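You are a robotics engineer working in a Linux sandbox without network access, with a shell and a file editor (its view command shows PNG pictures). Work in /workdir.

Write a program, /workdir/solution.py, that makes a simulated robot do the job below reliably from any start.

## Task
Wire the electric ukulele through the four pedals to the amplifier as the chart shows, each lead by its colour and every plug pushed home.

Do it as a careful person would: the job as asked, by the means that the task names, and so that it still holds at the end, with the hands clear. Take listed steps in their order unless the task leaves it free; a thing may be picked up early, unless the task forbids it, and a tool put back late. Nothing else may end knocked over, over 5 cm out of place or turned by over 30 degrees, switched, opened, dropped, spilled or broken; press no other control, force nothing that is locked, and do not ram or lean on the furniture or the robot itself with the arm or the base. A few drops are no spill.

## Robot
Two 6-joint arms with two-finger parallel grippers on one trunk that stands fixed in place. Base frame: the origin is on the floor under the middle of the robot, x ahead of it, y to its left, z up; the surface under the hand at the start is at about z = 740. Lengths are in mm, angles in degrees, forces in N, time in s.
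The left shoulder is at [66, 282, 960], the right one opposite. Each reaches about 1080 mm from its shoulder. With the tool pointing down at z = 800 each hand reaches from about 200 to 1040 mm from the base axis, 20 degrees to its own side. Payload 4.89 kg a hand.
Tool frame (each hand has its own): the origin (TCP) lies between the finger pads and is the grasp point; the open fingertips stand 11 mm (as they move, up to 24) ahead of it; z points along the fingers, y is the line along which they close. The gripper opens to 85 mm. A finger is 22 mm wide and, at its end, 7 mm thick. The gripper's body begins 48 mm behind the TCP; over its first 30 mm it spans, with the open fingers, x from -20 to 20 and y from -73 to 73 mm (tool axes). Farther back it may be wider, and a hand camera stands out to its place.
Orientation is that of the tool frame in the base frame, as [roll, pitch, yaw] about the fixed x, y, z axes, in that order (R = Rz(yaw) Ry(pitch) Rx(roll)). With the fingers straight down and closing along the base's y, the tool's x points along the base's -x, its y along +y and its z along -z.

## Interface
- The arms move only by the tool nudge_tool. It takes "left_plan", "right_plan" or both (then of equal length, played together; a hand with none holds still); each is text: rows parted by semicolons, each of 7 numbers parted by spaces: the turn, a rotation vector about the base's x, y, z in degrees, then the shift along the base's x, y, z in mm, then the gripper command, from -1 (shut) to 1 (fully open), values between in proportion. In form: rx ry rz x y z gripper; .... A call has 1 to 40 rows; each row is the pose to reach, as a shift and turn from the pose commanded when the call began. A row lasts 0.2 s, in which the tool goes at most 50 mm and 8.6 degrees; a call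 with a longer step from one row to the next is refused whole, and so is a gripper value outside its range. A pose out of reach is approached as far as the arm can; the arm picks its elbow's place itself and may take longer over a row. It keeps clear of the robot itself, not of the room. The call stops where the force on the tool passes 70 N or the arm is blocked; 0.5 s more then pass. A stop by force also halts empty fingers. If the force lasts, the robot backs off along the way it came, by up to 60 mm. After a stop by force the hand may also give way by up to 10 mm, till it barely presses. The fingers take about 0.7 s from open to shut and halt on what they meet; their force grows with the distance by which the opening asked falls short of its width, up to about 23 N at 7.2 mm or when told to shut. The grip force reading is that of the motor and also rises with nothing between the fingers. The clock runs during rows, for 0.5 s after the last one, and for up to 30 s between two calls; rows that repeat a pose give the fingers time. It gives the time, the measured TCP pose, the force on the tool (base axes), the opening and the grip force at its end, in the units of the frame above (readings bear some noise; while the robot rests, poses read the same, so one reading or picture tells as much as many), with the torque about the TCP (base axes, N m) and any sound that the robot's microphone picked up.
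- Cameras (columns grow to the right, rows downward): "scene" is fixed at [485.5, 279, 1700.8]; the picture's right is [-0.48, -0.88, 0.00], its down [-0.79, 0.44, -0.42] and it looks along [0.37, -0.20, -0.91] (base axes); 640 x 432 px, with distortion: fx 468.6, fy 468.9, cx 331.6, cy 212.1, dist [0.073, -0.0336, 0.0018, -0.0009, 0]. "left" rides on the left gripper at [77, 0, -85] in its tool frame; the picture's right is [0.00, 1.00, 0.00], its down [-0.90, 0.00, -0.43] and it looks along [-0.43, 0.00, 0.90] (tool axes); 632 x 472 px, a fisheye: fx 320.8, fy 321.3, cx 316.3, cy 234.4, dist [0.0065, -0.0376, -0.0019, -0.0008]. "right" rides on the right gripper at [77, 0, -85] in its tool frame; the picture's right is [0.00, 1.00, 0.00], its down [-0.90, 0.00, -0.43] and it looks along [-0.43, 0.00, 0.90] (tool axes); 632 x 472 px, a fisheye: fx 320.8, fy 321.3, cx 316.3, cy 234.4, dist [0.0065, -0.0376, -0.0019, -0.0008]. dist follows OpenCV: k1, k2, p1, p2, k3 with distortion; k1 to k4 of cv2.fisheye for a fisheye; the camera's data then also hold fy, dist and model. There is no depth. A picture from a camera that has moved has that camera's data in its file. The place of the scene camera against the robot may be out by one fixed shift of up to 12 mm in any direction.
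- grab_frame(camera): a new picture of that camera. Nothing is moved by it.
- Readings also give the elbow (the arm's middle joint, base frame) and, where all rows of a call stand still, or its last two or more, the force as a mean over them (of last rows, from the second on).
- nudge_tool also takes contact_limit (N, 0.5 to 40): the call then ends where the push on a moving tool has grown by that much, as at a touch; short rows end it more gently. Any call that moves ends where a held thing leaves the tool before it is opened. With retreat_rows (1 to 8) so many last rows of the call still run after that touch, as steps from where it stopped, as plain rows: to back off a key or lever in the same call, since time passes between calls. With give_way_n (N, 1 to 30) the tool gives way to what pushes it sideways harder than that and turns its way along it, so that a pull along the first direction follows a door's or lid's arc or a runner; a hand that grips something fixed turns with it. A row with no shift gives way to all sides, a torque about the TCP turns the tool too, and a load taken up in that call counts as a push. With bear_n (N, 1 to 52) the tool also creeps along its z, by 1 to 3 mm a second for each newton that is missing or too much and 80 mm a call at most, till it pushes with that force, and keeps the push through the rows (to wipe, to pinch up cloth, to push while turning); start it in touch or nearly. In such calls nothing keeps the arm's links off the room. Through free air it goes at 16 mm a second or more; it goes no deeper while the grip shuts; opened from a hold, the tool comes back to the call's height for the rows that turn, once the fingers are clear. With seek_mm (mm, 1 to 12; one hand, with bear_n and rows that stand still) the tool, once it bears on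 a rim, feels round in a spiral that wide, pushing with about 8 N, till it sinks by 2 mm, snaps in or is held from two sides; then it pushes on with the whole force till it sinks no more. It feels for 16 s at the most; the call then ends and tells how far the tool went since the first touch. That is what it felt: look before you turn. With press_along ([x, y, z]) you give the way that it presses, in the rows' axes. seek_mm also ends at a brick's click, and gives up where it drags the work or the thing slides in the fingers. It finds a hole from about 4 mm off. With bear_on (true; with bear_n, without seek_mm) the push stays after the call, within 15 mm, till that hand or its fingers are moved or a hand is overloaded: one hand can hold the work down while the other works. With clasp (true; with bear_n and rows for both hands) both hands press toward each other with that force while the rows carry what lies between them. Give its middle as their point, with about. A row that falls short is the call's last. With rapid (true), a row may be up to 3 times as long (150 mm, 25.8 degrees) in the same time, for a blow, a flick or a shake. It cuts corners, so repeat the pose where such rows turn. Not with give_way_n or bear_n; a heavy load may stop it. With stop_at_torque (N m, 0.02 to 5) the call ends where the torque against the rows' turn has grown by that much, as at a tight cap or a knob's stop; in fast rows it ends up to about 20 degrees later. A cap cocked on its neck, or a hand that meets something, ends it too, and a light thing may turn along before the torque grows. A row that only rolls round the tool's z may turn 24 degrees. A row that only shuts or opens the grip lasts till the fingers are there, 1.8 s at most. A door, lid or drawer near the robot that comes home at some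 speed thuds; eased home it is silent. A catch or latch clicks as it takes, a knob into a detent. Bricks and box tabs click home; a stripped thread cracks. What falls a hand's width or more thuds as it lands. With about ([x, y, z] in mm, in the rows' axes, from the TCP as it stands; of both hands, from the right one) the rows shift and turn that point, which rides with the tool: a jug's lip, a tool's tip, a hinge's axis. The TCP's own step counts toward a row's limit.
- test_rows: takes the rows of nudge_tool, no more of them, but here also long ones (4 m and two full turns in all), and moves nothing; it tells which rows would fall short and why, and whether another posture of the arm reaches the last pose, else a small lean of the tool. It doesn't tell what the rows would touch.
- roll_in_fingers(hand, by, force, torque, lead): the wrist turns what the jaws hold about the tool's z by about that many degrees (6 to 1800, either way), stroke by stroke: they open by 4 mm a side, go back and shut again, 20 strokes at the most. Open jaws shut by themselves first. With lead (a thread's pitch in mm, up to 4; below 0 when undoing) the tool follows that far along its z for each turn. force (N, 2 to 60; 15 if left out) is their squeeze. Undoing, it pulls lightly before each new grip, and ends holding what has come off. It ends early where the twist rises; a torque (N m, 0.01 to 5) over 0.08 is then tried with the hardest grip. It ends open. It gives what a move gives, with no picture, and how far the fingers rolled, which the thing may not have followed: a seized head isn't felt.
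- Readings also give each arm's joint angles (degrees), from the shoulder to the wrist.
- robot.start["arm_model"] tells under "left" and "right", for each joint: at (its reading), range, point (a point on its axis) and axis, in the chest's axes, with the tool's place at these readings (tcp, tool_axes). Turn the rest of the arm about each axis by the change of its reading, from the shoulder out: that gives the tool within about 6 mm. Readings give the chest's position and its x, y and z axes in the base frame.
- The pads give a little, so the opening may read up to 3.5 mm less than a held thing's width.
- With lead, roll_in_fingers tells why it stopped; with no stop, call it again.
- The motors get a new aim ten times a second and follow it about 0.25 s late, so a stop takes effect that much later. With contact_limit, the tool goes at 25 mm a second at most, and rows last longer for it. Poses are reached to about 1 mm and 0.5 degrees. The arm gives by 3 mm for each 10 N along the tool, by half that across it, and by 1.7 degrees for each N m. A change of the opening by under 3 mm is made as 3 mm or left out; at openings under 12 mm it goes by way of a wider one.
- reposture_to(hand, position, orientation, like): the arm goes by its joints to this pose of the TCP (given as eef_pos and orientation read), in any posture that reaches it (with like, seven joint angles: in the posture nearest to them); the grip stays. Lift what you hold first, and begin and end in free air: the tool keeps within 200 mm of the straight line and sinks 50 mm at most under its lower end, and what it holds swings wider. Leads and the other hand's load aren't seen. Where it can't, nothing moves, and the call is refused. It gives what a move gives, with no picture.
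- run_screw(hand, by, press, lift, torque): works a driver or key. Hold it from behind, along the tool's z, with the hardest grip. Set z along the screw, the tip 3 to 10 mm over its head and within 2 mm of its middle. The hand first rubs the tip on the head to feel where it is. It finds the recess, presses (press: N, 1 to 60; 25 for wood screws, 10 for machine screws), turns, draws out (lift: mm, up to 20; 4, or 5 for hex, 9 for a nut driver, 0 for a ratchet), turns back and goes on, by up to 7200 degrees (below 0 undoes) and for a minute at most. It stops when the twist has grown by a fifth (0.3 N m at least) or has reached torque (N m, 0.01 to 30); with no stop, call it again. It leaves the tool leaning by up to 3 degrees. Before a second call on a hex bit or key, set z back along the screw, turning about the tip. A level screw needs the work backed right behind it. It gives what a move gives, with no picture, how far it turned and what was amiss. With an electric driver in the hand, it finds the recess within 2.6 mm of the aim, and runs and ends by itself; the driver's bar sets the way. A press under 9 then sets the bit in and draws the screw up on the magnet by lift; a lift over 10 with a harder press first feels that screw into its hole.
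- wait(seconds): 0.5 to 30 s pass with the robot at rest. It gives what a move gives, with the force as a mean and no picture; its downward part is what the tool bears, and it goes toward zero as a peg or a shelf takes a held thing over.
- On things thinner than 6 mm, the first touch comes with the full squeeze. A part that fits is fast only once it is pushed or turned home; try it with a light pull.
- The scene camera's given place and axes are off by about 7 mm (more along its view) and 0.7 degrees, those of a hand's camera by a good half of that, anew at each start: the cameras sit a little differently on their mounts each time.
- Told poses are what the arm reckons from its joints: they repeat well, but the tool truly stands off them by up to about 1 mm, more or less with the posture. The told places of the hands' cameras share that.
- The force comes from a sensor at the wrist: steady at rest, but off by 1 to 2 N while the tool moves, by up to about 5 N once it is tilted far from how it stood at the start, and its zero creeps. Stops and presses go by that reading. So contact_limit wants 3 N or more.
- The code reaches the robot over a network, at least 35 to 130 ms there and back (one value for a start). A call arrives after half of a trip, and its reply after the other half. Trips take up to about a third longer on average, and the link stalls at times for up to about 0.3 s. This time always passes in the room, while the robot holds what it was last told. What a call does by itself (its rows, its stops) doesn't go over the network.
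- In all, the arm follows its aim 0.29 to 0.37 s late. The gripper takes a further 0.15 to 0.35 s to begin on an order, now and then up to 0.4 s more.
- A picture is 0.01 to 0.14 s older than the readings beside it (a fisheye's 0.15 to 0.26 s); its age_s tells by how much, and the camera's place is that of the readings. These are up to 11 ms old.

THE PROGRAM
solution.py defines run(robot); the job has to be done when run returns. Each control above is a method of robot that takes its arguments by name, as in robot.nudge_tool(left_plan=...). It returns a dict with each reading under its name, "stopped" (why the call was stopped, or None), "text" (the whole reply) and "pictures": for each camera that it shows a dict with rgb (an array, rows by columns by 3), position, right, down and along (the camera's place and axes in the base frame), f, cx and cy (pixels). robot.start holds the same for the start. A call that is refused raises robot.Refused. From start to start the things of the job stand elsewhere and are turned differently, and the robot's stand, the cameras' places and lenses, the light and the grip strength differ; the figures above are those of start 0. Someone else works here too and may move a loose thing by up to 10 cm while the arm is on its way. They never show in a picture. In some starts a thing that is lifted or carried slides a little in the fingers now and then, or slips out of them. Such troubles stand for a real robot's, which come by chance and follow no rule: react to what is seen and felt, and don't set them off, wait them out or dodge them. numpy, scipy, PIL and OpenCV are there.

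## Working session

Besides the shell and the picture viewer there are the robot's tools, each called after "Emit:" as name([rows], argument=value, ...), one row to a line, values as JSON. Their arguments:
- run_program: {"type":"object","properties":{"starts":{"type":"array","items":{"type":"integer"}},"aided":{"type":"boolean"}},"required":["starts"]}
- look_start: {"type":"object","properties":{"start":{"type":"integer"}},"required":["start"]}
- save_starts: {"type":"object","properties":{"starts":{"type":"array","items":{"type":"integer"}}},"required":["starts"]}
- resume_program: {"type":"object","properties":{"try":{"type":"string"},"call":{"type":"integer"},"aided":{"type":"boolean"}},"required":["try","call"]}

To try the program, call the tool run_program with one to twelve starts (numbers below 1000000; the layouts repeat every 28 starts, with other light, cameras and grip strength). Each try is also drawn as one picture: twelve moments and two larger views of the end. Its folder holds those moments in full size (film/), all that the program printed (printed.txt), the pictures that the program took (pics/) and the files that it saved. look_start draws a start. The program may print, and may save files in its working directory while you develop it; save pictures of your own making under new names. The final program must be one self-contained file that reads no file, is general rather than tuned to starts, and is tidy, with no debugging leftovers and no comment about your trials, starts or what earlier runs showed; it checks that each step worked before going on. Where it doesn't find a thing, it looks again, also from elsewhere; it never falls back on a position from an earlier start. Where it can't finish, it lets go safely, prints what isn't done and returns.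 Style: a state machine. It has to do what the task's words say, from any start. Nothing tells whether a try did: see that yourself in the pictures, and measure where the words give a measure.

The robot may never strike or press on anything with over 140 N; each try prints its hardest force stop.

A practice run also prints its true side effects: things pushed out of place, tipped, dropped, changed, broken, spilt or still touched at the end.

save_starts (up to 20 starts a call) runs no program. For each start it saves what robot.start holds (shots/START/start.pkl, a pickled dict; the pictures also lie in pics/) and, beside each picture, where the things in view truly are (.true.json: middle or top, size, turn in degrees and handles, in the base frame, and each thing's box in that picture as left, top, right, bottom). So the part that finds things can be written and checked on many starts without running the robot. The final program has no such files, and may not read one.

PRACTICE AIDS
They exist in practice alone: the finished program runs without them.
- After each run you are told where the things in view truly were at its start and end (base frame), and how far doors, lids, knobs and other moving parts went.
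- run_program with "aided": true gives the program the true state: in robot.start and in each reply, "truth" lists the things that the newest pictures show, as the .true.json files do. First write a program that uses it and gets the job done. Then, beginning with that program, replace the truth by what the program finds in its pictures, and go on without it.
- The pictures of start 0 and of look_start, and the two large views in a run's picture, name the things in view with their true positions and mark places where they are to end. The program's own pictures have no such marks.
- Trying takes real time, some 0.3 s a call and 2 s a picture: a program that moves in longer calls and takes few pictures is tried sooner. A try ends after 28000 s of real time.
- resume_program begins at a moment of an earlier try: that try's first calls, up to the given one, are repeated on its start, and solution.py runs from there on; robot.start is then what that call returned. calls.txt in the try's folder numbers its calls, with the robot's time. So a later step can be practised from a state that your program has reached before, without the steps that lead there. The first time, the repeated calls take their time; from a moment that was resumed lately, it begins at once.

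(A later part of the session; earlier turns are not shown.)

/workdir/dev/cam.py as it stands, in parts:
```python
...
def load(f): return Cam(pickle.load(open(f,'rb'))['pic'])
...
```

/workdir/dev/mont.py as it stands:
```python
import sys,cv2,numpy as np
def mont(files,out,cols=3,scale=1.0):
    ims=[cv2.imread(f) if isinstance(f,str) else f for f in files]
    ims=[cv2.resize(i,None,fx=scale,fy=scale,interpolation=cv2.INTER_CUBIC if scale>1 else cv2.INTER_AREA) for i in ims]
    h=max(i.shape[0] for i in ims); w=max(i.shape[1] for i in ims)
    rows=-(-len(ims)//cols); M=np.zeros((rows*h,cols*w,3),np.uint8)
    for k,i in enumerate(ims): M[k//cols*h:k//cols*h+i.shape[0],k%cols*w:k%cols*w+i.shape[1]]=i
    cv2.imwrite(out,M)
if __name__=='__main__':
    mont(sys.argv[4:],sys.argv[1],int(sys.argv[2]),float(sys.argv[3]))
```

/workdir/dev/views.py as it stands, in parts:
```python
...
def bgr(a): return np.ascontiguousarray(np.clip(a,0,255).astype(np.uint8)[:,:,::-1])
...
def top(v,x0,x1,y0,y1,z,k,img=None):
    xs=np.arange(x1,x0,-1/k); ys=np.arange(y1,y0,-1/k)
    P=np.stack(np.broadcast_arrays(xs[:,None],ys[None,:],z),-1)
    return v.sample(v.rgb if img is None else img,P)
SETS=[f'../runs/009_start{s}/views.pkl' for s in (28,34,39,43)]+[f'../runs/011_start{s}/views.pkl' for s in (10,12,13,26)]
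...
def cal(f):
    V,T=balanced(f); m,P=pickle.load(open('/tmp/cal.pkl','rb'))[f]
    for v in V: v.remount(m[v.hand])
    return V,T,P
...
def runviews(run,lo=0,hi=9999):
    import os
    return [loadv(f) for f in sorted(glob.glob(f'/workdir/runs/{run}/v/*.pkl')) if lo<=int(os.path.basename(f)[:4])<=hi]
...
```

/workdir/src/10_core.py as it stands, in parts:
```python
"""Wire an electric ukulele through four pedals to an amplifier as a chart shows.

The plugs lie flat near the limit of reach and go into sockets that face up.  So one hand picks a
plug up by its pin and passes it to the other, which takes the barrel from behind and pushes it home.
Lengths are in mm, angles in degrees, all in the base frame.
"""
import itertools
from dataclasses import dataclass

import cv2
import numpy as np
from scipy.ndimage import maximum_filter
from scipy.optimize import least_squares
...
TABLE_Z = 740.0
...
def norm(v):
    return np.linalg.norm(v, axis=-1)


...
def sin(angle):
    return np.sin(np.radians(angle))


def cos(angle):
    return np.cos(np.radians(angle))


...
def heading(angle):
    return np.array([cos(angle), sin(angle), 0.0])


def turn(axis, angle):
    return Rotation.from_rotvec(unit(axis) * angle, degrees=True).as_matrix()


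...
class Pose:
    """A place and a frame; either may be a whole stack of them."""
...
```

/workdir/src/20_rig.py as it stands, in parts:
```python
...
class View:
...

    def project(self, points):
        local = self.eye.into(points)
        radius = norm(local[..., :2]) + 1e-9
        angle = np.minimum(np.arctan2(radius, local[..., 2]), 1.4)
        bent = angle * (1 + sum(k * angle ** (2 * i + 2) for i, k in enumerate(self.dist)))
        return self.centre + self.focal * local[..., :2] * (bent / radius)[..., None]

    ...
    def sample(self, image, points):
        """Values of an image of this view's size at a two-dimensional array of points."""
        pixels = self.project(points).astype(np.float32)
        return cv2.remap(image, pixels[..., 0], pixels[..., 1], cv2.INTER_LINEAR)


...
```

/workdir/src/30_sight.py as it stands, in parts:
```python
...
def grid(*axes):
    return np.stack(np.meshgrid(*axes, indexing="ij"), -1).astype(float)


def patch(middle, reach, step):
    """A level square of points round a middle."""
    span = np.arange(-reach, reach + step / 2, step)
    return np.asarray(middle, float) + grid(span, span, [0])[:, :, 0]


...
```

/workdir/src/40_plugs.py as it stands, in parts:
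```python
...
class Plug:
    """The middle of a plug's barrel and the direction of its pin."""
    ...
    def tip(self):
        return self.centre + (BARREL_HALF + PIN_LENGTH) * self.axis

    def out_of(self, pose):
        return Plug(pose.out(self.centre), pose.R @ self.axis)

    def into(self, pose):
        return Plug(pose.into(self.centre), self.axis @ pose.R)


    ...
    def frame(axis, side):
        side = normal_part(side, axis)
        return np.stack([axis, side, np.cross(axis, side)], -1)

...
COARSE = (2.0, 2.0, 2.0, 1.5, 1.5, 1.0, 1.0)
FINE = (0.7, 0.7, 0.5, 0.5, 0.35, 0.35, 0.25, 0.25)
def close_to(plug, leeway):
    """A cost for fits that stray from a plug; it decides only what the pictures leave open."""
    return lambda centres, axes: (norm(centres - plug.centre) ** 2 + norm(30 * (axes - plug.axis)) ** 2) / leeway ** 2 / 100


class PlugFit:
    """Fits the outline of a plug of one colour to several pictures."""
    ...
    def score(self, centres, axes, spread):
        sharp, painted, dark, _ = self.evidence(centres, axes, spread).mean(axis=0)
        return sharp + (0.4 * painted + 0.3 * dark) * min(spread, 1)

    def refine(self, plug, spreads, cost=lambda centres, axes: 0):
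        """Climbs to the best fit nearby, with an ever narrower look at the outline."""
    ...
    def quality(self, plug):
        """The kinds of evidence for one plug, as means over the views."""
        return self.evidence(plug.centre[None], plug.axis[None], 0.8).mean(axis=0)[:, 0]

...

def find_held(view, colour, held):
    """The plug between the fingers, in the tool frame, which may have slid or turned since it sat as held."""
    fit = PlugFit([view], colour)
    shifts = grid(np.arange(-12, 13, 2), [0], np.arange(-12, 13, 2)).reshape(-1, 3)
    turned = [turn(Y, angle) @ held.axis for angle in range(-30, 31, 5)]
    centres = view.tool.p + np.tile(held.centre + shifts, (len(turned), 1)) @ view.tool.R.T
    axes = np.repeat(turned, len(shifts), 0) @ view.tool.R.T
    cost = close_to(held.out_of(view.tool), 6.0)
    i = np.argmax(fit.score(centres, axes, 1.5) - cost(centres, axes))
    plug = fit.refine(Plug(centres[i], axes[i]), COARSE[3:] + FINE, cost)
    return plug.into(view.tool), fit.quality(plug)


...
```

```bash
cd /workdir; cat src/30_sight.py; cat dev/hooks.py dev/stub.py dev/views.py dev/sv.py
```

```text
# ------------------------------------------------------------------------------- colours, patterns

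HUES = {"red": (1, 10), "orange": (30, 12), "yellow": (48, 9), "green": (128, 24),
        "teal": (180, 14), "blue": (218, 14), "purple": (267, 18)}


def ramp(value, low, high):
    return np.clip((value - low) / (high - low), 0, 1)


def tint(rgb, colour):
    """How much balanced colours (the table reads 100) look like the named one, from 0 to 1."""
    hue, saturation, value = np.moveaxis(cv2.cvtColor(rgb, cv2.COLOR_RGB2HSV), -1, 0)
    if colour == "white":
        return ramp(rgb.min(axis=-1), 90, 165) * ramp(saturation, 0.4, 0.25)
    if colour == "black":
        return ramp(value, 75, 45)
    middle, width = HUES[colour]
    off = np.abs((hue - middle + 180) % 360 - 180)
    return ramp(saturation, 0.22, 0.5) * ramp(off, width + 7, width) * ramp(value, 18, 32)


def grid(*axes):
    return np.stack(np.meshgrid(*axes, indexing="ij"), -1).astype(float)


def patch(middle, reach, step):
    """A level square of points round a middle."""
    span = np.arange(-reach, reach + step / 2, step)
    return np.asarray(middle, float) + grid(span, span, [0])[:, :, 0]


def peaks(score, radius, floor):
    """Indices of the local maxima above a floor, the best first."""
    found = np.argwhere((score >= maximum_filter(score, 2 * radius + 1)) & (score > floor))
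    return [tuple(i) for i in found[np.argsort(-score[tuple(found.T)])]]


def match(views, images, bright, dim, xs, ys, yaws):
    """Place (x, y, yaw) and contrast of the best fit of a pattern of bright and dim points."""
    points = np.vstack([bright, dim])

    def contrast(places, yaw):
        spots = places[:, None] + points @ turn(Z, yaw).T
        values = np.mean([view.sample(image, spots) for view, image in zip(views, images)], axis=0)
        high, low = values[:, :len(bright)], values[:, len(bright):]
        return high.mean(axis=1) - low.mean(axis=1) - 0.3 * (high.std(axis=1) + low.std(axis=1))

    steps = np.array([xs[1] - xs[0], ys[1] - ys[0], yaws[1] - yaws[0]], float)
    for _ in range(4):
        places = grid(xs, ys, [0]).reshape(-1, 3)
        scores = np.array([contrast(places, yaw) for yaw in yaws])
        i, j = np.unravel_index(scores.argmax(), scores.shape)
        best = np.r_[places[j, :2], yaws[i]]
        steps /= 2
        xs, ys, yaws = best[:, None] + steps[:, None] * np.arange(-4, 5)
    return best, scores.max()


# ----------------------------------------------------------------------------------------- sockets

HOLE_RADIUS, RING_RADIUS, CLEAR_RADIUS = 3.4, 4.6, 8.5


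def socket_marks(view, middle, reach, step=0.33):
    """Points on a level face that look like a socket, a dark hole in a ring; each with its score."""
    radius = norm(patch((0, 0, 0), step * round(CLEAR_RADIUS / step), step))
    inside = radius <= CLEAR_RADIUS
    shapes = [np.ones_like(radius)] + [ramp(radius, r - 0.9, r + 0.9) for r in (HOLE_RADIUS, RING_RADIUS)]
    basis, triangle = np.linalg.qr(np.stack([(shape * inside).ravel() for shape in shapes], -1))
    points = patch(middle, reach + CLEAR_RADIUS, step)
    value = view.sample(view.rgb.max(axis=-1), points)
    parts = np.stack([cv2.filter2D(value, -1, b.reshape(radius.shape)) for b in basis.T], -1)
    spread = cv2.filter2D(value * value, -1, inside.astype(float)) - parts[..., 0] ** 2
    rise = parts @ np.linalg.inv(triangle)[1]
    score = (parts[..., 1] ** 2 + parts[..., 2] ** 2) / (spread + 9 * inside.sum()) * (rise > 8)
    score[np.abs(points - middle).max(axis=-1) > reach] = 0
    marks = []
    for i, j in peaks(score, round(4 / step), 0.35):
        near = np.s_[i - 2:i + 3, j - 2:j + 3]
        weight = np.maximum(score[near] - 0.9 * score[i, j], 0)[..., None]
        marks.append(((points[near] * weight).sum(axis=(0, 1)) / weight.sum(), score[i, j]))
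    return marks


def face_tint(view, point, colour):
    """How much the face round a socket has the named colour."""
    ring = point + 7.5 * np.array([[heading(angle) for angle in range(0, 360, 20)]])
    return tint(view.sample(view.rgb, ring), colour).mean()


def adjust_cameras(rig, sightings, points):
    """Fits both cameras' mounts and the points to sightings (view, key, pixel); gives the points."""
    keys = list(points)
    views = list({id(view): view for view, _, _ in sightings}.values())
    guess = np.array([points[key] for key in keys])
    leeway = np.tile([3.0, 3.0, 8.0, 0.4, 0.4, 0.4], 2)

    def misfit(x):
        for view in views:
            view.remount(x[:12].reshape(2, 6)[HANDS.index(view.hand)])
        places = x[12:].reshape(-1, 3)
        errors = [(view.project(places[keys.index(key)]) - pixel) / 0.7 for view, key, pixel in sightings]
        return np.concatenate(errors + [x[:12] / leeway, (places - guess).ravel() / 10])

    x = least_squares(misfit, np.r_[np.zeros(12), guess.ravel()], loss="soft_l1").x
    rig.mount = dict(zip(HANDS, x[:12].reshape(2, 6)))
    return dict(zip(keys, x[12:].reshape(-1, 3))), np.median(np.abs(misfit(x)))


# ------------------------------------------------------------------------------------------ pedals

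PEDALS = ("white", "purple", "orange", "teal")
PEDAL_FACE_Z, PEDAL_SIZE, SOCKET_SPACING = 791.5, (90.0, 100.0, 62.0), 56.0


def find_pedal(views, colour):
    """The two sockets of the pedal of that colour, the left one first."""
    face = grid([-10, 20, 35], [-42, 0, 42], [PEDAL_FACE_Z]).reshape(-1, 3)
    rim = np.vstack([grid(*axes, [PEDAL_FACE_Z]).reshape(-1, 3)
                     for axes in (([-58, 58], [-35, 0, 35]), ([-25, 25], [-70, 70]))])
    fits = []
    for view in views:
        place, score = match([view], [cv2.blur(tint(view.rgb, colour), (5, 5))], face, rim,
                             np.arange(600, 840, 8), np.arange(-480, 480, 8), np.arange(-20, 21, 10))
        fits.append((score - abs(place[1] - view.eye.p[1]) / 1000, view, place))
    for _, view, place in sorted(fits, key=lambda fit: -fit[0]):
        marks = [(point, score) for point, score in socket_marks(view, np.r_[place[:2], PEDAL_FACE_Z], 60, 0.5)
                 if face_tint(view, point, colour) > 0.4]
        pairs = [(s + t, a, b) for (a, s), (b, t) in itertools.permutations(marks, 2)
                 if abs(norm(a - b) - SOCKET_SPACING) < 3 and a[1] - b[1] > 0.8 * SOCKET_SPACING]
        if pairs:
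            return max(pairs, key=lambda pair: pair[0])[1:]
    raise Setback(f"the {colour} pedal is not seen")


def word_width(views, socket):
    """How wide the word under a pedal's socket is; IN is narrower than OUT."""
    across = np.arange(-17, 17.1, 0.5)
    area = socket + grid(np.arange(-22, -13, 0.5), across, [0])[:, :, 0]
    view = min(views, key=lambda view: norm(view.project(socket) - view.centre + [0, 60]))
    plain = view.sample(view.rgb, patch(socket + 9 * X, 2, 1)).mean(axis=(0, 1))
    ink = norm(view.sample(view.rgb, area) - plain).max(axis=0)
    return np.ptp(across[ink > 0.6 * ink.max()])


# ------------------------------------------------------------------------------ ukulele, amplifier

UKULELE, AMPLIFIER = "red", "black"
UKULELE_FACE_Z, AMP_FACE_Z, AMP_SIZE, AMP_SOCKET = 776.5, 840.0, (108.0, 126.0, 112.0), (34.5, 33.0, 0.0)


def find_ukulele(view, near):
    """The socket in the ukulele's red body, and the room that the body takes."""
    points = patch(np.r_[near[:2], UKULELE_FACE_Z], 240, 4)
    body = cv2.blur(tint(view.sample(view.rgb, points), UKULELE), (15, 15)) > 0.8
    if body.sum() > 100:
        for point, score in socket_marks(view, np.median(points[body], axis=0), 130, 0.5):
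            if score > 0.75 and face_tint(view, point, UKULELE) > 0.7:
                return point, Box.standing(point + [70, 55, 0], 0, (270, 180, 46), TABLE_Z)
    raise Setback("the ukulele's socket is not seen")


def find_amplifier(view, near):
    """The amplifier's socket and box, found by its pale knobs and lettering on the dark top."""
    pale = np.vstack([grid([-41, -35], [-37, -31, -3, 3, 31, 37], [AMP_FACE_Z + 11]).reshape(-1, 3),
                      grid([-7], [-17, -10, 8, 22], [AMP_FACE_Z]).reshape(-1, 3), [(14, 32, AMP_FACE_Z)]])
    dark = np.vstack([grid([-38], [-53, -17, 17, 53] * 2, [AMP_FACE_Z + 6]).reshape(-1, 3),
                      grid([15, 30, 44], [-48, -20, 8, 52], [AMP_FACE_Z]).reshape(-1, 3),
                      grid([-10], [-48, 48], [AMP_FACE_Z]).reshape(-1, 3)])
    paleness = cv2.blur(ramp(view.rgb.min(axis=-1), 45, 140) + ramp(view.rgb.max(axis=-1), 45, 170), (5, 5)) / 2
    place, score = match([view], [paleness], pale, dark, near[0] + np.arange(-190, 150, 5),
                         near[1] + np.arange(-220, 180, 5), np.arange(-72, 73, 8))
    box = Box.standing(place, place[2], AMP_SIZE, TABLE_Z)
    marks = socket_marks(view, np.r_[box.pose.out(AMP_SOCKET)[:2], AMP_FACE_Z], 7)
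    if score < 0.55 or not marks:
        raise Setback("the amplifier's socket is not seen")
    return marks[0][0], box


LOOSE = {UKULELE: find_ukulele, AMPLIFIER: find_amplifier}


# ------------------------------------------------------------------------------------------- chart

LEAD_COLOURS = ("red", "yellow", "green", "blue", "white")
CHART_LEAN, CHART_SIZE = 30.0, (420.0, 310.0)
CHART_ROWS, CHART_COLUMN = 38.0 + 48.0 * np.arange(4, -1, -1), 129.0


def on_chart(across, up):
    """Points on the chart, which faces -x and has the middle of its foot at the origin."""
    flat = grid(across, up).reshape(-1, 2)
    return flat[:, :1] * Y + flat[:, 1:] * (sin(CHART_LEAN) * X + cos(CHART_LEAN) * Z) + TABLE_Z * Z


def read_chart(views):
    """The chart's rows as (device out, lead, device in), devices by their colour, and the chart's box."""
    labels = on_chart([side * CHART_COLUMN + d for side in (-1, 1) for d in (-60, 60)],
                      np.r_[CHART_ROWS - 11, CHART_ROWS + 11])
    paper = np.vstack([on_chart([-160, -100, 100, 160], np.r_[CHART_ROWS + 24, CHART_ROWS[-1] - 26]),
                       on_chart([-203, 203], CHART_ROWS), on_chart([-53, 53], CHART_ROWS + 15)])
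    inks = [1 - view.rgb.min(axis=-1) / cv2.dilate(view.rgb.max(axis=-1) + 1, np.ones((25, 25))) for view in views]
    place, _ = match(views, [cv2.blur(ink, (3, 3)) for ink in inks], labels, paper,
                     np.arange(900, 1260, 7), np.arange(-350, 350, 10), np.arange(-40, 41, 4))
    frame = Pose(np.r_[place[:2], 0], turn(Z, place[2]))

    def colours(view, across, up):
        return view.sample(view.rgb, (frame.p + on_chart(across, up) @ frame.R.T)[None])

    def column(middle, width, height, names):
        likeness = np.zeros((len(CHART_ROWS), len(names)))
        for view, (row, up) in itertools.product(views, enumerate(CHART_ROWS)):
            cell = colours(view, middle + np.linspace(-width, width, 25), up + np.linspace(-height, height, 7))
            cell *= 170 / (np.median(colours(view, [-53, -45, 45, 53], up + np.array([-16, 16])), axis=1) + 1)
            likeness[row] += [0.2 if name == "white" else tint(cell, name).mean() for name in names]
        if sorted(likeness.argmax(axis=1)) != list(range(len(names))):
            raise Setback("the chart cannot be read")
        return [names[i] for i in likeness.argmax(axis=1)]

    rows = zip(column(CHART_COLUMN, 60, 14, (UKULELE,) + PEDALS), column(0, 45, 4, LEAD_COLOURS),
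               column(-CHART_COLUMN, 60, 14, (AMPLIFIER,) + PEDALS))
    middle = frame.out(on_chart([0], [CHART_SIZE[1] / 2])[0])
    return list(rows), Box(Pose(middle, frame.R @ turn(Y, CHART_LEAN)), np.r_[3, CHART_SIZE] / 2)
import pickle, time, os, traceback
DEV = dict(calls=0, views=[], state='', t0=time.time())
class Counted:
    def __init__(s, r): s._r = r; s.start = r.start; s.Refused = r.Refused
    def __getattr__(s, n):
        f = getattr(s._r, n)
        def g(**k):
            DEV['calls'] += 1
            r = f(**k); DEV['last'] = r
            if r.get('time') is not None: DEV['time'] = r['time']
            if (r.get('stopped') or r.get('heard')) and 'seek_mm' not in k: print(f"   [{DEV['calls']}] {r.get('heard','')} {r.get('stopped')}"[:200])
            return r
        return g
_look = Rig.look
def look(self, hand):
    v = _look(self, hand); v.truth = DEV['last'].get('truth')
    d = {k: x for k, x in vars(v).items() if k != 'rgb'}; d.update({k: (d[k].p, d[k].R) for k in ('tool', 'told', 'eye')})
    job = DEV['job']
    d.update(state=DEV['state'], call=DEV['calls'], gain=self.gain[hand], colour=job.lead and job.lead.colour,
             held={h: p and (p.centre, p.axis) for h, p in job.held.items()}, other=(lambda P: (P.p, P.R))(self.measured(OTHER[hand])))
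    os.makedirs('v', exist_ok=True); pickle.dump(d, open(f"v/{DEV['calls']:04d}.pkl", 'wb'))
    return v
Rig.look = look
class _P(pickle.Pickler):
    def persistent_id(s, o):
        if isinstance(o, Counted): return 'robot'
        if isinstance(o, type) and o.__name__ in globals() and globals()[o.__name__] is o: return o.__name__
def _save(job, name):
    rd = job.rig.reading; job.rig.reading = {k: v for k, v in rd.items() if k != 'pictures'}
    os.makedirs('s', exist_ok=True)
    try: _P(open(f"s/{DEV['calls']:04d}_{name}.pkl", 'wb')).dump((job, name, DEV['calls']))
    except Exception as e: print('nosave', e)
    job.rig.reading = rd
def _wrap(name):
    f = getattr(Job, name)
    def g(self, *a):
        DEV['state'] = name; DEV['job'] = self
        if name not in ('decide',):
            print(f"[{DEV['calls']}] t={DEV.get('time',0):.0f} real={time.time()-DEV['t0']:.0f} {name} {self.lead.colour if self.lead else ''} {a[0] if a else ''}", flush=True)
            if not a: _save(self, name)
        return f(self, *a)
    g.__name__ = name
    setattr(Job, name, g)
for _n in STATES if 'STATES' in globals() else 'survey calibrate read_wiring choose decide pick_up take dangle insert unplug inspect finish recover give_up'.split():
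    if hasattr(Job, _n): _wrap(_n)
def run(robot):
    r = Counted(robot)
    if 'RESUME' in globals():
        class U(pickle.Unpickler):
            def persistent_load(s, i): return r if i == 'robot' else globals()[i]
        job, name, DEV['calls'] = U(open(RESUME, 'rb')).load()
        job.rig.reading = robot.start; DEV['job'] = job
        if 'PATCH' in globals(): PATCH(job)
        first = getattr(job, name); job.survey = lambda: (job.__dict__.pop('survey'), first)[1]
    else: job = Job(r)
    DEV['job'] = job
    try: job.run()
    except Exception: traceback.print_exc(); print(traceback.format_exc())
    print('END calls', DEV['calls'], 'time', DEV.get('time'), 'real', round(time.time() - DEV['t0']))
_find_hanging, _find_lying = find_hanging, find_lying
def true_plugs(view, colour):
    return [t for t in view.truth or [] if t['name'] == colour + ' plug']
def find_hanging(views, colour, near):
    ts = [t for t in true_plugs(views[-1], colour) if t['centre'][2] < 1200]
    try: p = _find_hanging(views, colour, near)
    except Setback:
        p = None
        if len(views) < 2 or not ts: raise
    err = p and ts and (p.centre + 10 * p.axis - ts[0]['centre'])
    print('   true hanging', ts and (ts[0]['centre'], ts[0]['tilt']), 'err', np.round(err, 1) if p else 'MISSED')
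    if ts and (p is None or norm(err) > 8):
        print('   AIDED'); return Plug(np.array(ts[0]['centre']) + 10 * Z, -Z)
    return p
def find_lying(views, colour, middle, reach, hidden):
    ps = _find_lying(views, colour, middle, reach, hidden)
    ts = [np.array(t['centre']) for t in true_plugs(views[-1], colour)]
    print('   lying err', [round(float(min([norm(p.centre + 10 * p.axis - t) for t in ts] or [-1])), 1) for p in ps])
    return ps
import pickle,glob,numpy as np,cv2
src=''.join(open(f).read()+'\n\n' for f in sorted(glob.glob('/workdir/src/*.py')))
exec(compile(src,'sol','exec'),globals())
def mkview(d):
    v=View.__new__(View); v.__dict__.update(d)
    for k in('tool','told','eye'): setattr(v,k,Pose(*d[k]))
    v.rebalance(np.ones(3)); return v
def loadviews(f):
    D=pickle.load(open(f,'rb')); return [mkview(d) for d in D['views']],D['truth']
def bgr(a): return np.ascontiguousarray(np.clip(a,0,255).astype(np.uint8)[:,:,::-1])
from mont import mont
def top(v,x0,x1,y0,y1,z,k,img=None):
    xs=np.arange(x1,x0,-1/k); ys=np.arange(y1,y0,-1/k)
    P=np.stack(np.broadcast_arrays(xs[:,None],ys[None,:],z),-1)
    return v.sample(v.rgb if img is None else img,P)
SETS=[f'../runs/009_start{s}/views.pkl' for s in (28,34,39,43)]+[f'../runs/011_start{s}/views.pkl' for s in (10,12,13,26)]
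def balanced(f):
    V,T=loadviews(f); g={}
    for h,i in (('left',2),('right',12)):
        t=top(V[i],770,950,-300 if h=='right' else -100,300 if h=='left' else 100,740,0.5,V[i].raw).reshape(-1,3)
        g[h]=100/np.median(t,axis=0)
    for v in V: v.rebalance(g[v.hand])
    return V,T
class FakeRig: pass
def calibrated(f,verbose=False,use=None):
    V,T=balanced(f); pts={}
    for c in PEDALS:
        a,b=find_pedal([V[2],V[12]],c); pts[c,0]=a; pts[c,1]=b
    S=[]
    for i,v in enumerate(V):
        if use and i not in use: continue
        for k,p in pts.items():
            d=v.eye.p-p; 
            if norm(d)>380 or unit(d)[2]<0.55: continue
            m=[x for x in socket_marks(v,p,10) if face_tint(v,x[0],k[0])>0.3]
            if m: S.append((v,k,v.project(m[0][0])))
    rig=FakeRig(); P,res=adjust_cameras(rig,S,pts)
    for v in V: v.remount(rig.mount[v.hand])
    if verbose:
        e=np.array([v.project(P[k])-px for v,k,px in S])
        print(f,len(S),'res',round(res,2),'rms',np.sqrt((e**2).mean()).round(2),'max',np.abs(e).max().round(1)); print('  ',{h:m.round(2).tolist() for h,m in rig.mount.items()}); print('  ',np.array(list(P.values())).round(1).tolist())
    return V,T,P,rig
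def cal(f):
    V,T=balanced(f); m,P=pickle.load(open('/tmp/cal.pkl','rb'))[f]
    for v in V: v.remount(m[v.hand])
    return V,T,P
def tri(obs):
    A=np.zeros((3,3));b=np.zeros(3)
    for c,uv in obs:
        d=c.ray(uv); Q=np.eye(3)-np.outer(d,d); A+=Q;b+=Q@c.eye.p
    p=np.linalg.solve(A,b); return p,[np.round(c.project(p)-uv,1).tolist() for c,uv in obs]
def loadv(f):
    d=pickle.load(open(f,'rb')); v=mkview(d); v.rebalance(d['gain']); return v
def runviews(run,lo=0,hi=9999):
    import os
    return [loadv(f) for f in sorted(glob.glob(f'/workdir/runs/{run}/v/*.pkl')) if lo<=int(os.path.basename(f)[:4])<=hi]
def show(V,out='/tmp/a.png',cols=3,scale=1.0,crop=None):
    ims=[]
    for v in V:
        im=bgr(v.rgb*1.15)
        if crop: im=np.ascontiguousarray(im[crop[1]:crop[3],crop[0]:crop[2]])
        cv2.putText(im,f'{v.call} {v.hand[0]} {v.state}',(4,16),0,0.55,(0,255,255),1); ims.append(im)
    mont(ims,out,cols,scale)
class _U(pickle.Unpickler):
    def persistent_load(s,i): return None if i=='robot' else globals()[i]
def loadjob(run,call):
    import os
    fs=[f for f in sorted(glob.glob(f'/workdir/runs/{run}/s/*.pkl')) if int(os.path.basename(f)[:4])<=call]
    return _U(open(fs[-1],'rb')).load()[0]
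def lying_truth(T,c):
    out=[]
    for t in T:
        if t['name']==c+' plug' and t['centre'][2]<756:
            a=heading(t['yaw']-90); a=a if a[0]<0 else -a; out.append(Plug(np.array(t['centre'])-10*a,a))
    return out
def draw(v,plugs,im=None,k=1):
    im=bgr(v.rgb*1.15) if im is None else im
    for p in plugs:
        a,b,c=[tuple((v.project(x)*k*16).astype(int)) for x in (p.centre-14*p.axis,p.centre+14*p.axis,p.tip)]
        cv2.line(im,a,b,(255,0,255),1,cv2.LINE_AA,4); cv2.line(im,b,c,(0,255,255),1,cv2.LINE_AA,4)
    return im
import sys
from views import *
a=sys.argv
V=runviews(a[1],int(a[2]),int(a[3])); print([v.call for v in V])
show(V,cols=int(a[4]) if len(a)>4 else 4,scale=float(a[5]) if len(a)>5 else 0.75,crop=tuple(map(int,a[6].split(','))) if len(a)>6 else None)
```

```bash
cd /workdir; ls runs | tail -20; ls runs/015_* | head -30; df -h . | tail -1; cat /tmp/t10.py /tmp/t12.py
```

```text
009_start28
009_start34
009_start39
009_start43
010_start3
011_start10
011_start12
011_start13
011_start26
012_start3
013_start10
013_start3
014_start3
015_start0
015_start10
015_start13
015_start26
015_start3
015_start43
016_start10
runs/015_start0:
calls.txt
film
film.png
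pics
printed.txt
s
solution.py
v

runs/015_start10:
calls.txt
film
film.png
pics
printed.txt
s
solution.py
v

runs/015_start13:
calls.txt
film
film.png
pics
printed.txt
s
solution.py
v

/dev/vda        252G  3.2G   78G   4% /
import views; from views import *
G=[];B=[];miss=0
def test(v,T,c,hidden,tag,mid,reach=330):
    global miss
    tr=lying_truth(T,c)
    if not tr: return
    views.DEBUG=D=[]
    ps=find_lying([v],c,mid,reach,hidden)
    for p,q in D:
        t=min(tr,key=lambda t:norm(t.centre-p.centre)); e=norm((t.centre-p.centre)[:2]); a=np.degrees(np.arccos(np.clip(t.axis@p.axis,-1,1)))
        if e<7 and a<25: G.append((c,e,a,*q,tag))
        elif any(p is x for x in ps) : B.append((c,e,a,*q,tag,p.centre.round().tolist()))
for f in SETS:
    V,T,P=cal(f)
    pl=Planner(None)
    for c in PEDALS:
        l,r=P[c,0],P[c,1]; yaw=angle_of(r[0]-l[0],l[1]-r[1]); pl.solid[c]=Box.standing((l+r)/2-29*heading(yaw),yaw,PEDAL_SIZE,TABLE_Z)
    pl.solid[AMPLIFIER]=pl.solid['chart']=Box.standing((0,0),0,(1,1,1),0)
    for c in LEAD_COLOURS:
        for i in (2,12): test(V[i],T,c,pl.hidden,f[-13:-10]+f':{i}',np.array([850,SIDE[V[i].hand]*130]))
for run in ('013_start3','013_start10'):
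    for v in runviews(run,40):
        if v.state=='pick_up' and v.opening>20:
            job=loadjob(run,v.call)
            for c in LEAD_COLOURS: test(v,v.truth,c,job.plan.hidden,f'{run}:{v.call}',np.array([850,v.eye.p[1]]),330 if v.opening>50 else 100)
g=np.array([x[1:7] for x in G]); np.set_printoptions(suppress=True); print(len(g)); print(np.percentile(g,[0,2,10,50,90,98,100],axis=0).round(2))
for x in sorted(B,key=lambda x:-x[3])[:14]: print(x[0],np.round(x[1:7],2),x[7:])
from views import *
np.set_printoptions(suppress=True)
for run in ('013_start3','013_start10'):
  for v in runviews(run,40):
    if v.opening<20 and v.held[v.hand] and v.state in('take','insert'):
        h=Plug(*v.held[v.hand]); s,q=find_held(v,v.colour,h); print(v.call,v.colour,(s.centre-h.centre).round(1),(s.tip-h.tip).round(1),q.round(2))
```

```bash
cd /workdir; cat > /tmp/x1.py <<'E'
from views import *
ims=[]
for f in SETS[:4]:
    V,T,P=cal(f)
    a=top(V[2],760,1060,0,330,744,2); b=top(V[12],760,1060,-330,0,744,2)
    ims.append(bgr(np.hstack([a,b])*1.2))
mont(ims,'/tmp/a.png',2,0.72)
E
dev/py /tmp/x1.py; grep -h -A3 "pushed green" runs/016_start10/printed.txt | head; tail -20 runs/016_start10/printed.txt | cut -c1-400
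```

```text
[757.5  99.9 852.9] [-179.9, 40.2, -159.8]
0 [ 0.2  0.  -4.1] [ 0.  -0.1  0. ] [0.6 0.4 0.7] [-0.02  0.   -0.03] None 
1 [-0.1 -0.1 -4.1] [ 0.1 -0.3  0.1] [-1.1  1.2  7.3] [ 0.06 -0.09 -0.02] None 
2 [-0.3 -0.2 -4.2] [ 0.2 -0.7  0.1] [-1.6  1.7 15.1] [ 0.15 -0.06  0.01] None 
3 [-0.8 -0.5 -4. ] [ 0.3 -1.   0.1] [-2.6  2.4 22.3] [ 0.23 -0.14  0.03] None 
4 [-1.  -0.4 -4.1] [ 0.2 -1.1  0.3] [-4.4  1.5 29.7] [ 0.23 -0.09  0.04] None 
```

View /tmp/a.png

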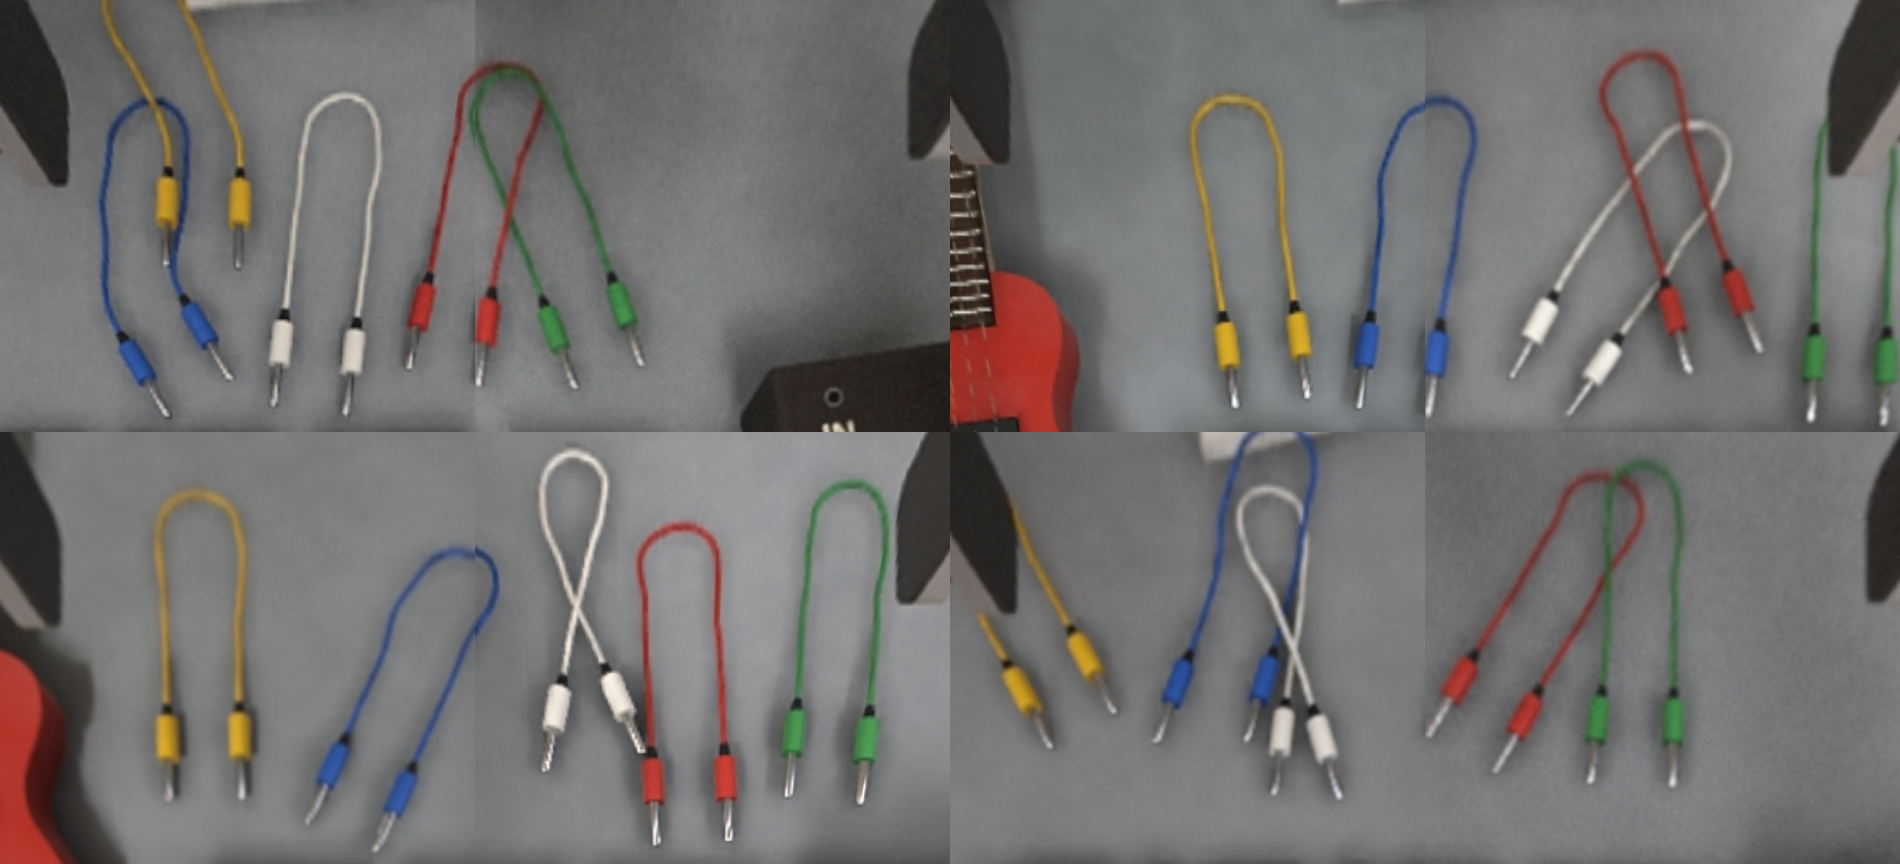

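```bash
cd /workdir; cat /tmp/t13.py; grep -h "raise gap" runs/015_*/printed.txt | awk '{print $3}' | sort -n | tr '\n' ' '; echo; grep -h "pushed" runs/015_start10/printed.txt | cut -c1-220 | head -12; grep -h stir runs/015_start3/printed.txt | head -12 | tr '\n' ' '; python3 - <<'E'
import pickle,glob
f=sorted(glob.glob('/workdir/runs/015_start3/v/*.pkl'))[25]
d=pickle.load(open(f,'rb')); print(d['state'],[t for t in d['truth'] if 'plug' in t['name']][:2])
E
```

```text
from views import *
import copy
np.set_printoptions(suppress=True)
rows=[]
for run in sorted(glob.glob('/workdir/runs/015_*')):
    run=run.split('/')[-1]
    for v in runviews(run,40):
        if v.opening<20 and v.held[v.hand] and v.state in('take','insert'):
            h=Plug(*v.held[v.hand]); p=h.out_of(v.tool)
            tr=[t for t in v.truth if t['name']==v.colour+' plug']
            if not tr: continue
            t=min(tr,key=lambda t:norm(np.array(t['centre'])-p.centre))
            e=(np.array(t['centre'])-(p.centre+10*p.axis))
            rows.append((run,v.call,v.colour,v.hand,v.state,e@v.tool.R,t['tilt'],np.degrees(np.arccos(-p.axis[2]))))
E=np.array([r[5] for r in rows]); print(len(E),np.median(E,axis=0).round(1),np.percentile(np.abs(E-np.median(E,axis=0)),[50,90],axis=0).round(1))
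for r in rows:
    if norm(r[5]-np.median(E,axis=0))>2.3 or abs(r[6]-r[7])>2.5: print(r[:5],r[5].round(1),r[6],round(r[7],1))
41 41 41 41 44 44 44 45 47 48 49 49 49 49 50 51 52 53 55 56 57 58 61 80 91 91 
   pushed red right -150 miss [-0.7 -0.5  0.4] depth 29.9 snap [-1.2 -0.5 -0. ] [[-0.4, -0.2, -18.5]]
   pushed red left 150 miss [-0.7 -0.2  0.4] depth 29.1 snap [-1.1  0.6  0.8] [[-0.1, 0.3, -18.2]]
   pushed yellow left 190 miss [-0.7  0.1  0.7] depth 28.9 snap [-1.4  0.4  1.1] [[-1.0, -0.1, -29.1]]
   pushed yellow right -150 miss [-0.6  0.6  0.5] depth 30.0 snap [-1.4 -0.6 -0.2] [[-0.9, -0.7, -18.8]]
   pushed green left 200 miss [ 0.  -0.5  0.1] depth 9.7 None [-2.9 -1.5 20.3] [[-3.1, -0.5, -9.7]]
   pushed green left 200 miss [ 0.  -0.5  0.1] depth 10.0 None [-2.9 -1.5 20. ] [[0.0, 0.1, -0.3]]
   pushed green left 200 miss [ 0.  -0.5  0.1] depth 10.2 None [-2.8 -1.6 19.8] [[0.1, -0.2, -0.2]]
   pushed green left 200 miss [-0.2  0.8  2.3] depth 7.9 None [-3.4 -1.  22.1] [[-2.3, -1.3, -9.7]]
   pushed green left 200 miss [-0.5 -0.7  0.4] depth 16.7 None [-1.1  0.  13.4] [[-0.7, 0.3, -18.0]]
   pushed green left 200 miss [-0.5 -0.7  0.4] depth 17.2 None [-0.7  0.  12.8] [[0.1, 0.0, -0.7]]
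   pushed green left 200 miss [-0.5 -0.7  0.4] depth 17.7 None [-0.5 -0.3 12.3] [[0.2, -0.2, -0.5]]
   stir [240324, 175675, 72584, 5467]    stir [159220, 5106, 2462, 1408]    stir [51836, 0, 0, 0]    stir [35536, 0, 0, 0]    stir [67452, 79, 0, 0]    stir [20738, 9, 0, 0]    stir [32169, 1001, 343, 0]    stir [55245, 0, 0, 0]    stir [419, 3, 0, 0]    stir [4817, 2179, 1202, 201]    stir [243325, 192841, 100060, 0]    stir [240024, 164802, 39826, 0] take [{'name': 'red plug', 'centre': [853.0, 23.0, 1360.0], 'size': [14.0, 14.0, 68.0], 'yaw': 53.0, 'tilt': 150, 'foot_top_z': [1327.0, 1393.0]}, {'name': 'red plug', 'centre': [839.0, -13.0, 965.0], 'size': [14.0, 14.0, 68.0], 'yaw': -120.0, 'tilt': 2, 'foot_top_z': [931.0, 1000.0]}]
```

```bash
cd /workdir; python3 - <<'E'
import re
p='src/10_core.py'; s=open(p).read()
s=s.replace('''"""Wire an electric ukulele through four pedals to an amplifier as a chart shows.

The plugs lie flat near the limit of reach and go into sockets that face up.  So one hand picks a
plug up by its pin and passes it to the other, which takes the barrel from behind and pushes it home.
Lengths are in mm, angles in degrees, all in the base frame.
"""
import itertools
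from dataclasses import dataclass
''','''"""Wire an electric ukulele through four pedals to an amplifier as a chart shows.

The plugs lie flat and go into sockets that face up.  So one hand lifts a lead by one plug, and the
other takes the plug that then hangs pin down.  The hands change roles, so that both plugs are held
upright, and each hand pushes its plug in until it snaps home.

Lengths are in mm, angles in degrees and forces in N; places are in the base frame unless noted.
"""
import copy
import itertools
from dataclasses import dataclass, field
''')
s=s.replace('''    def project(self, points):
''','''    def table_gain(self, middle):
        """The gain of each colour that makes the table round a point read 100."""
        table = self.sample(self.raw, patch(np.r_[middle[:2], TABLE_Z], 110, 5))
        return 100 / np.maximum(np.median(table, axis=(0, 1)), 10)

    def in_tool_frame(self):
        view = copy.copy(self)
        view.eye = Pose(self.tool.into(self.eye.p), self.tool.R.T @ self.eye.R)
        return view

    def project(self, points):
''')
open(p,'w').write(s)
p='src/40_plugs.py'; s=open(p).read()
a=s.index('def find_held'); 
s=s[:a]+'''def find_held(views, colour, held):
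    """The plug between the fingers, in the tool frame: as it was held, unless it has clearly slid or turned."""
    fit = PlugFit([view.in_tool_frame() for view in views], colour)
    shifts = grid(np.arange(-12, 13, 2), [0], np.arange(-12, 13, 2)).reshape(-1, 3)
    turned = [turn(Y, angle) @ held.axis for angle in range(-30, 31, 5)]
    centres, axes = np.tile(held.centre + shifts, (len(turned), 1)), np.repeat(turned, len(shifts), 0)
    cost = close_to(held, 6.0)
    i = np.argmax(fit.score(centres, axes, 1.5) - cost(centres, axes))
    plug = fit.refine(Plug(centres[i], axes[i]), COARSE[3:] + FINE, cost)
    unmoved = fit.refine(held, FINE, close_to(held, 0.7))
    return plug, fit.quality(plug), unmoved, fit.quality(unmoved)


def stirred(before, after):
    """Whether anything has moved between two pictures from the same place."""
    change = cv2.blur(after.rgb / after.rgb.mean() - before.rgb / before.rgb.mean(), (5, 5))
    return (np.abs(change).max(axis=-1) > 0.2).sum() > 25
'''
open(p,'w').write(s)
E
cat > /tmp/t14.py <<'E'
from views import *
np.set_printoptions(suppress=True,linewidth=200)
R=[]
for run in sorted(glob.glob('/workdir/runs/015_*')):
    run=run.split('/')[-1]; V=runviews(run,40)
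    st=[]
    for a,b in zip(V,V[1:]):
        if a.state==b.state=='take' and norm(a.tool.p-b.tool.p)<0.5 and a.opening>30 and b.opening>30 and a.hand==b.hand:
            ch=np.abs(cv2.blur(b.rgb/b.rgb.mean()-a.rgb/a.rgb.mean(),(5,5))).max(-1); st.append((b.call,int((ch>0.14).sum()),int((ch>0.2).sum())))
    print(run,[s[1:] for s in st[:14]])
    for a,b in zip(V,V[1:]):
        if a.state==b.state=='insert' and a.hand==b.hand and a.opening<20 and b.opening<20 and b.held[b.hand] and b.call-a.call<=3 and a.tool.p[2]>b.tool.p[2]+30:
            h=Plug(*b.held[b.hand]); p=h.out_of(b.tool)
            if p.tip[2]>870: continue
            tr=[t for t in b.truth if t['name']==b.colour+' plug']
            if not tr: continue
            t=min(tr,key=lambda t:norm(np.array(t['centre'])-p.centre))
            ax=sin(t['tilt'])*heading(t['yaw']-90)-cos(t['tilt'])*Z
            T=Plug(np.array(t['centre'])-10*ax,ax).into(b.tool)
            s,q,u,qu=find_held([a,b],b.colour,h)
            e=lambda x:((x.tip-T.tip)@b.tool.R.T)
            R.append((run[9:],b.call,b.colour,e(h),e(s),e(u),norm(s.tip-u.tip),q[0],qu[0],q[1]))
for k in (3,4,5): print(np.percentile([norm(r[k][:2]) for r in R],[50,75,90,100]).round(1),np.percentile([abs(r[k][2]) for r in R],[50,75,90,100]).round(1))
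for r in R:
    if norm(r[3])>2.8 or r[6]>2 or norm(r[4])>2.8: print(r[:3],*[np.round(x,1) for x in r[3:7]],np.round(r[7:],2))
print(len(R))
E
dev/py /tmp/t14.py
```

```text
015_start0 [(0, 0), (0, 0), (0, 0), (1343, 0), (1674, 925), (0, 0), (369, 152), (0, 0), (2003, 159), (1152, 0), (22, 0), (36, 3), (2792, 0)]Traceback (most recent call last):
  File "/tmp/t14.py", line 20, in <module>
    s,q,u,qu=find_held([a,b],b.colour,h)
             ~~~~~~~~~^^^^^^^^^^^^^^^^^^
  File "sol", line 761, in find_held
AttributeError: 'View' object has no attribute 'in_tool_frame'
```

```bash
cd /workdir; python3 - <<'E'
p='src/20_rig.py'; s=open(p).read()
s=s.replace('''    def project(self, points):
''','''    def table_gain(self, middle):
        """The gain of each colour that makes the table round a point read 100."""
        table = self.sample(self.raw, patch(np.r_[middle[:2], TABLE_Z], 110, 5))
        return 100 / np.maximum(np.median(table, axis=(0, 1)), 10)

    def in_tool_frame(self):
        view = copy.copy(self)
        view.eye = Pose(self.tool.into(self.eye.p), self.tool.R.T @ self.eye.R)
        return view

    def project(self, points):
''')
open(p,'w').write(s)
E
dev/py /tmp/t14.py
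```

```text
015_start0 [(0, 0), (0, 0), (0, 0), (1343, 0), (1674, 925), (0, 0), (369, 152), (0, 0), (2003, 159), (1152, 0), (22, 0), (36, 3), (2792, 0)]
015_start10 [(2721, 2167), (0, 0), (6859, 6317), (0, 0), (16, 0), (23, 0), (2930, 2511), (0, 0), (67, 2), (0, 0)]
015_start13 [(1155, 765), (0, 0), (46, 6), (126, 4), (0, 0), (5926, 135), (0, 0), (3388, 2782), (0, 0), (144, 0), (0, 0), (0, 0), (8, 0), (903, 484)]
015_start26 [(6577, 6121), (6302, 5705), (0, 0), (26, 14), (0, 0), (0, 0), (42, 0), (20, 6), (475, 46), (0, 0), (0, 0), (0, 0), (2151, 1527), (0, 0)]
015_start3 [(6233, 5815), (2819, 1727), (0, 0), (12, 0), (2, 0), (0, 0), (1800, 586), (0, 0), (0, 0), (1834, 711), (0, 0), (0, 0), (0, 0), (0, 0)]
015_start43 [(3404, 2963), (2437, 1579), (0, 0), (17, 0), (180, 48), (0, 0), (5, 0), (4572, 4114), (0, 0), (15, 0), (0, 0), (0, 0), (0, 0)]
[1.1 1.5 2.3 4.1] [1.2 1.5 2.  4.8]
[1.6 2.6 3.2 5.6] [1.5 1.8 2.3 2.4]
[1.2 1.7 2.2 4.2] [1.2 1.6 1.8 4.5]
('0', 95, 'red') [ 0.1 -0.5 -1.1] [-2.3 -2.2 -1.1] [-0.  -0.5 -1. ] 2.8 [0.55 0.54 1.  ]
('0', 341, 'blue') [-1.2  0.1 -0.9] [-3.  -0.4 -1.4] [-1.  -0.3 -1. ] 2.1 [0.56 0.55 0.43]
('10', 241, 'green') [ 0.1  4.1 -1.9] [ 1.7  4.6 -0.9] [ 0.4  4.1 -1.6] 1.6 [0.54 0.53 0.54]
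('10', 252, 'green') [0.1 3.3 0. ] [ 2.7  3.8 -1.3] [ 0.4  3.  -0.4] 2.7 [0.54 0.54 0.51]
('13', 92, 'red') [ 0.7 -0.4 -1. ] [ 3.2 -0.  -2.4] [ 1.  -1.  -1.4] 2.6 [0.54 0.53 0.96]
('13', 176, 'yellow') [ 0.5 -0.5 -1.7] [ 1.7 -1.3 -1.9] [ 1.3 -1.4 -1.6] 0.5 [0.57 0.56 0.37]
('13', 238, 'green') [-0.7  0.1 -0.6] [-3.8 -1.3 -0.3] [-0.6 -0.1 -0.7] 3.5 [0.49 0.5  0.45]
('13', 249, 'green') [ 0.8  0.7 -1.9] [ 2.5  0.4 -2.3] [ 1.7 -0.  -1.8] 1.0 [0.58 0.56 0.56]
('13', 403, 'white') [ 0.9 -0.1 -1.4] [ 2.5 -0.4 -2.4] [ 1.5 -0.9 -1.6] 1.4 [0.58 0.58 0.05]
('26', 170, 'yellow') [-0.7  0.  -1.2] [ 2.4  0.8 -1.6] [-0.4  0.3 -1.4] 2.9 [0.58 0.57 0.8 ]
('26', 248, 'green') [-4.1 -0.7 -4.2] [ 2.6  1.8 -2.4] [-4.2 -0.4 -4. ] 7.3 [0.55 0.33 0.58]
('26', 259, 'green') [-3.4 -1.3 -4.8] [-0.7 -0.2 -2. ] [-3.3 -1.  -4.5] 3.7 [0.56 0.33 0.61]
('3', 108, 'red') [-1.6  0.9 -2.3] [-2.6  1.3 -1.9] [-1.6  0.7 -2.1] 1.2 [0.55 0.55 1.  ]
('3', 244, 'green') [-1.2  0.1 -2.2] [-5.5 -0.8 -1.8] [-1.1  0.8 -1.7] 4.7 [0.55 0.54 0.58]
('43', 94, 'red') [-2.7 -2.5  1.1] [-2.8 -2.6  0.4] [-2.7 -2.5  0.9] 0.5 [0.58 0.57 1.  ]
('43', 180, 'yellow') [-0.  -0.2 -0.6] [-3.  -1.2 -0.5] [-0.4  0.1 -0.5] 2.9 [0.58 0.57 0.49]
60
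```

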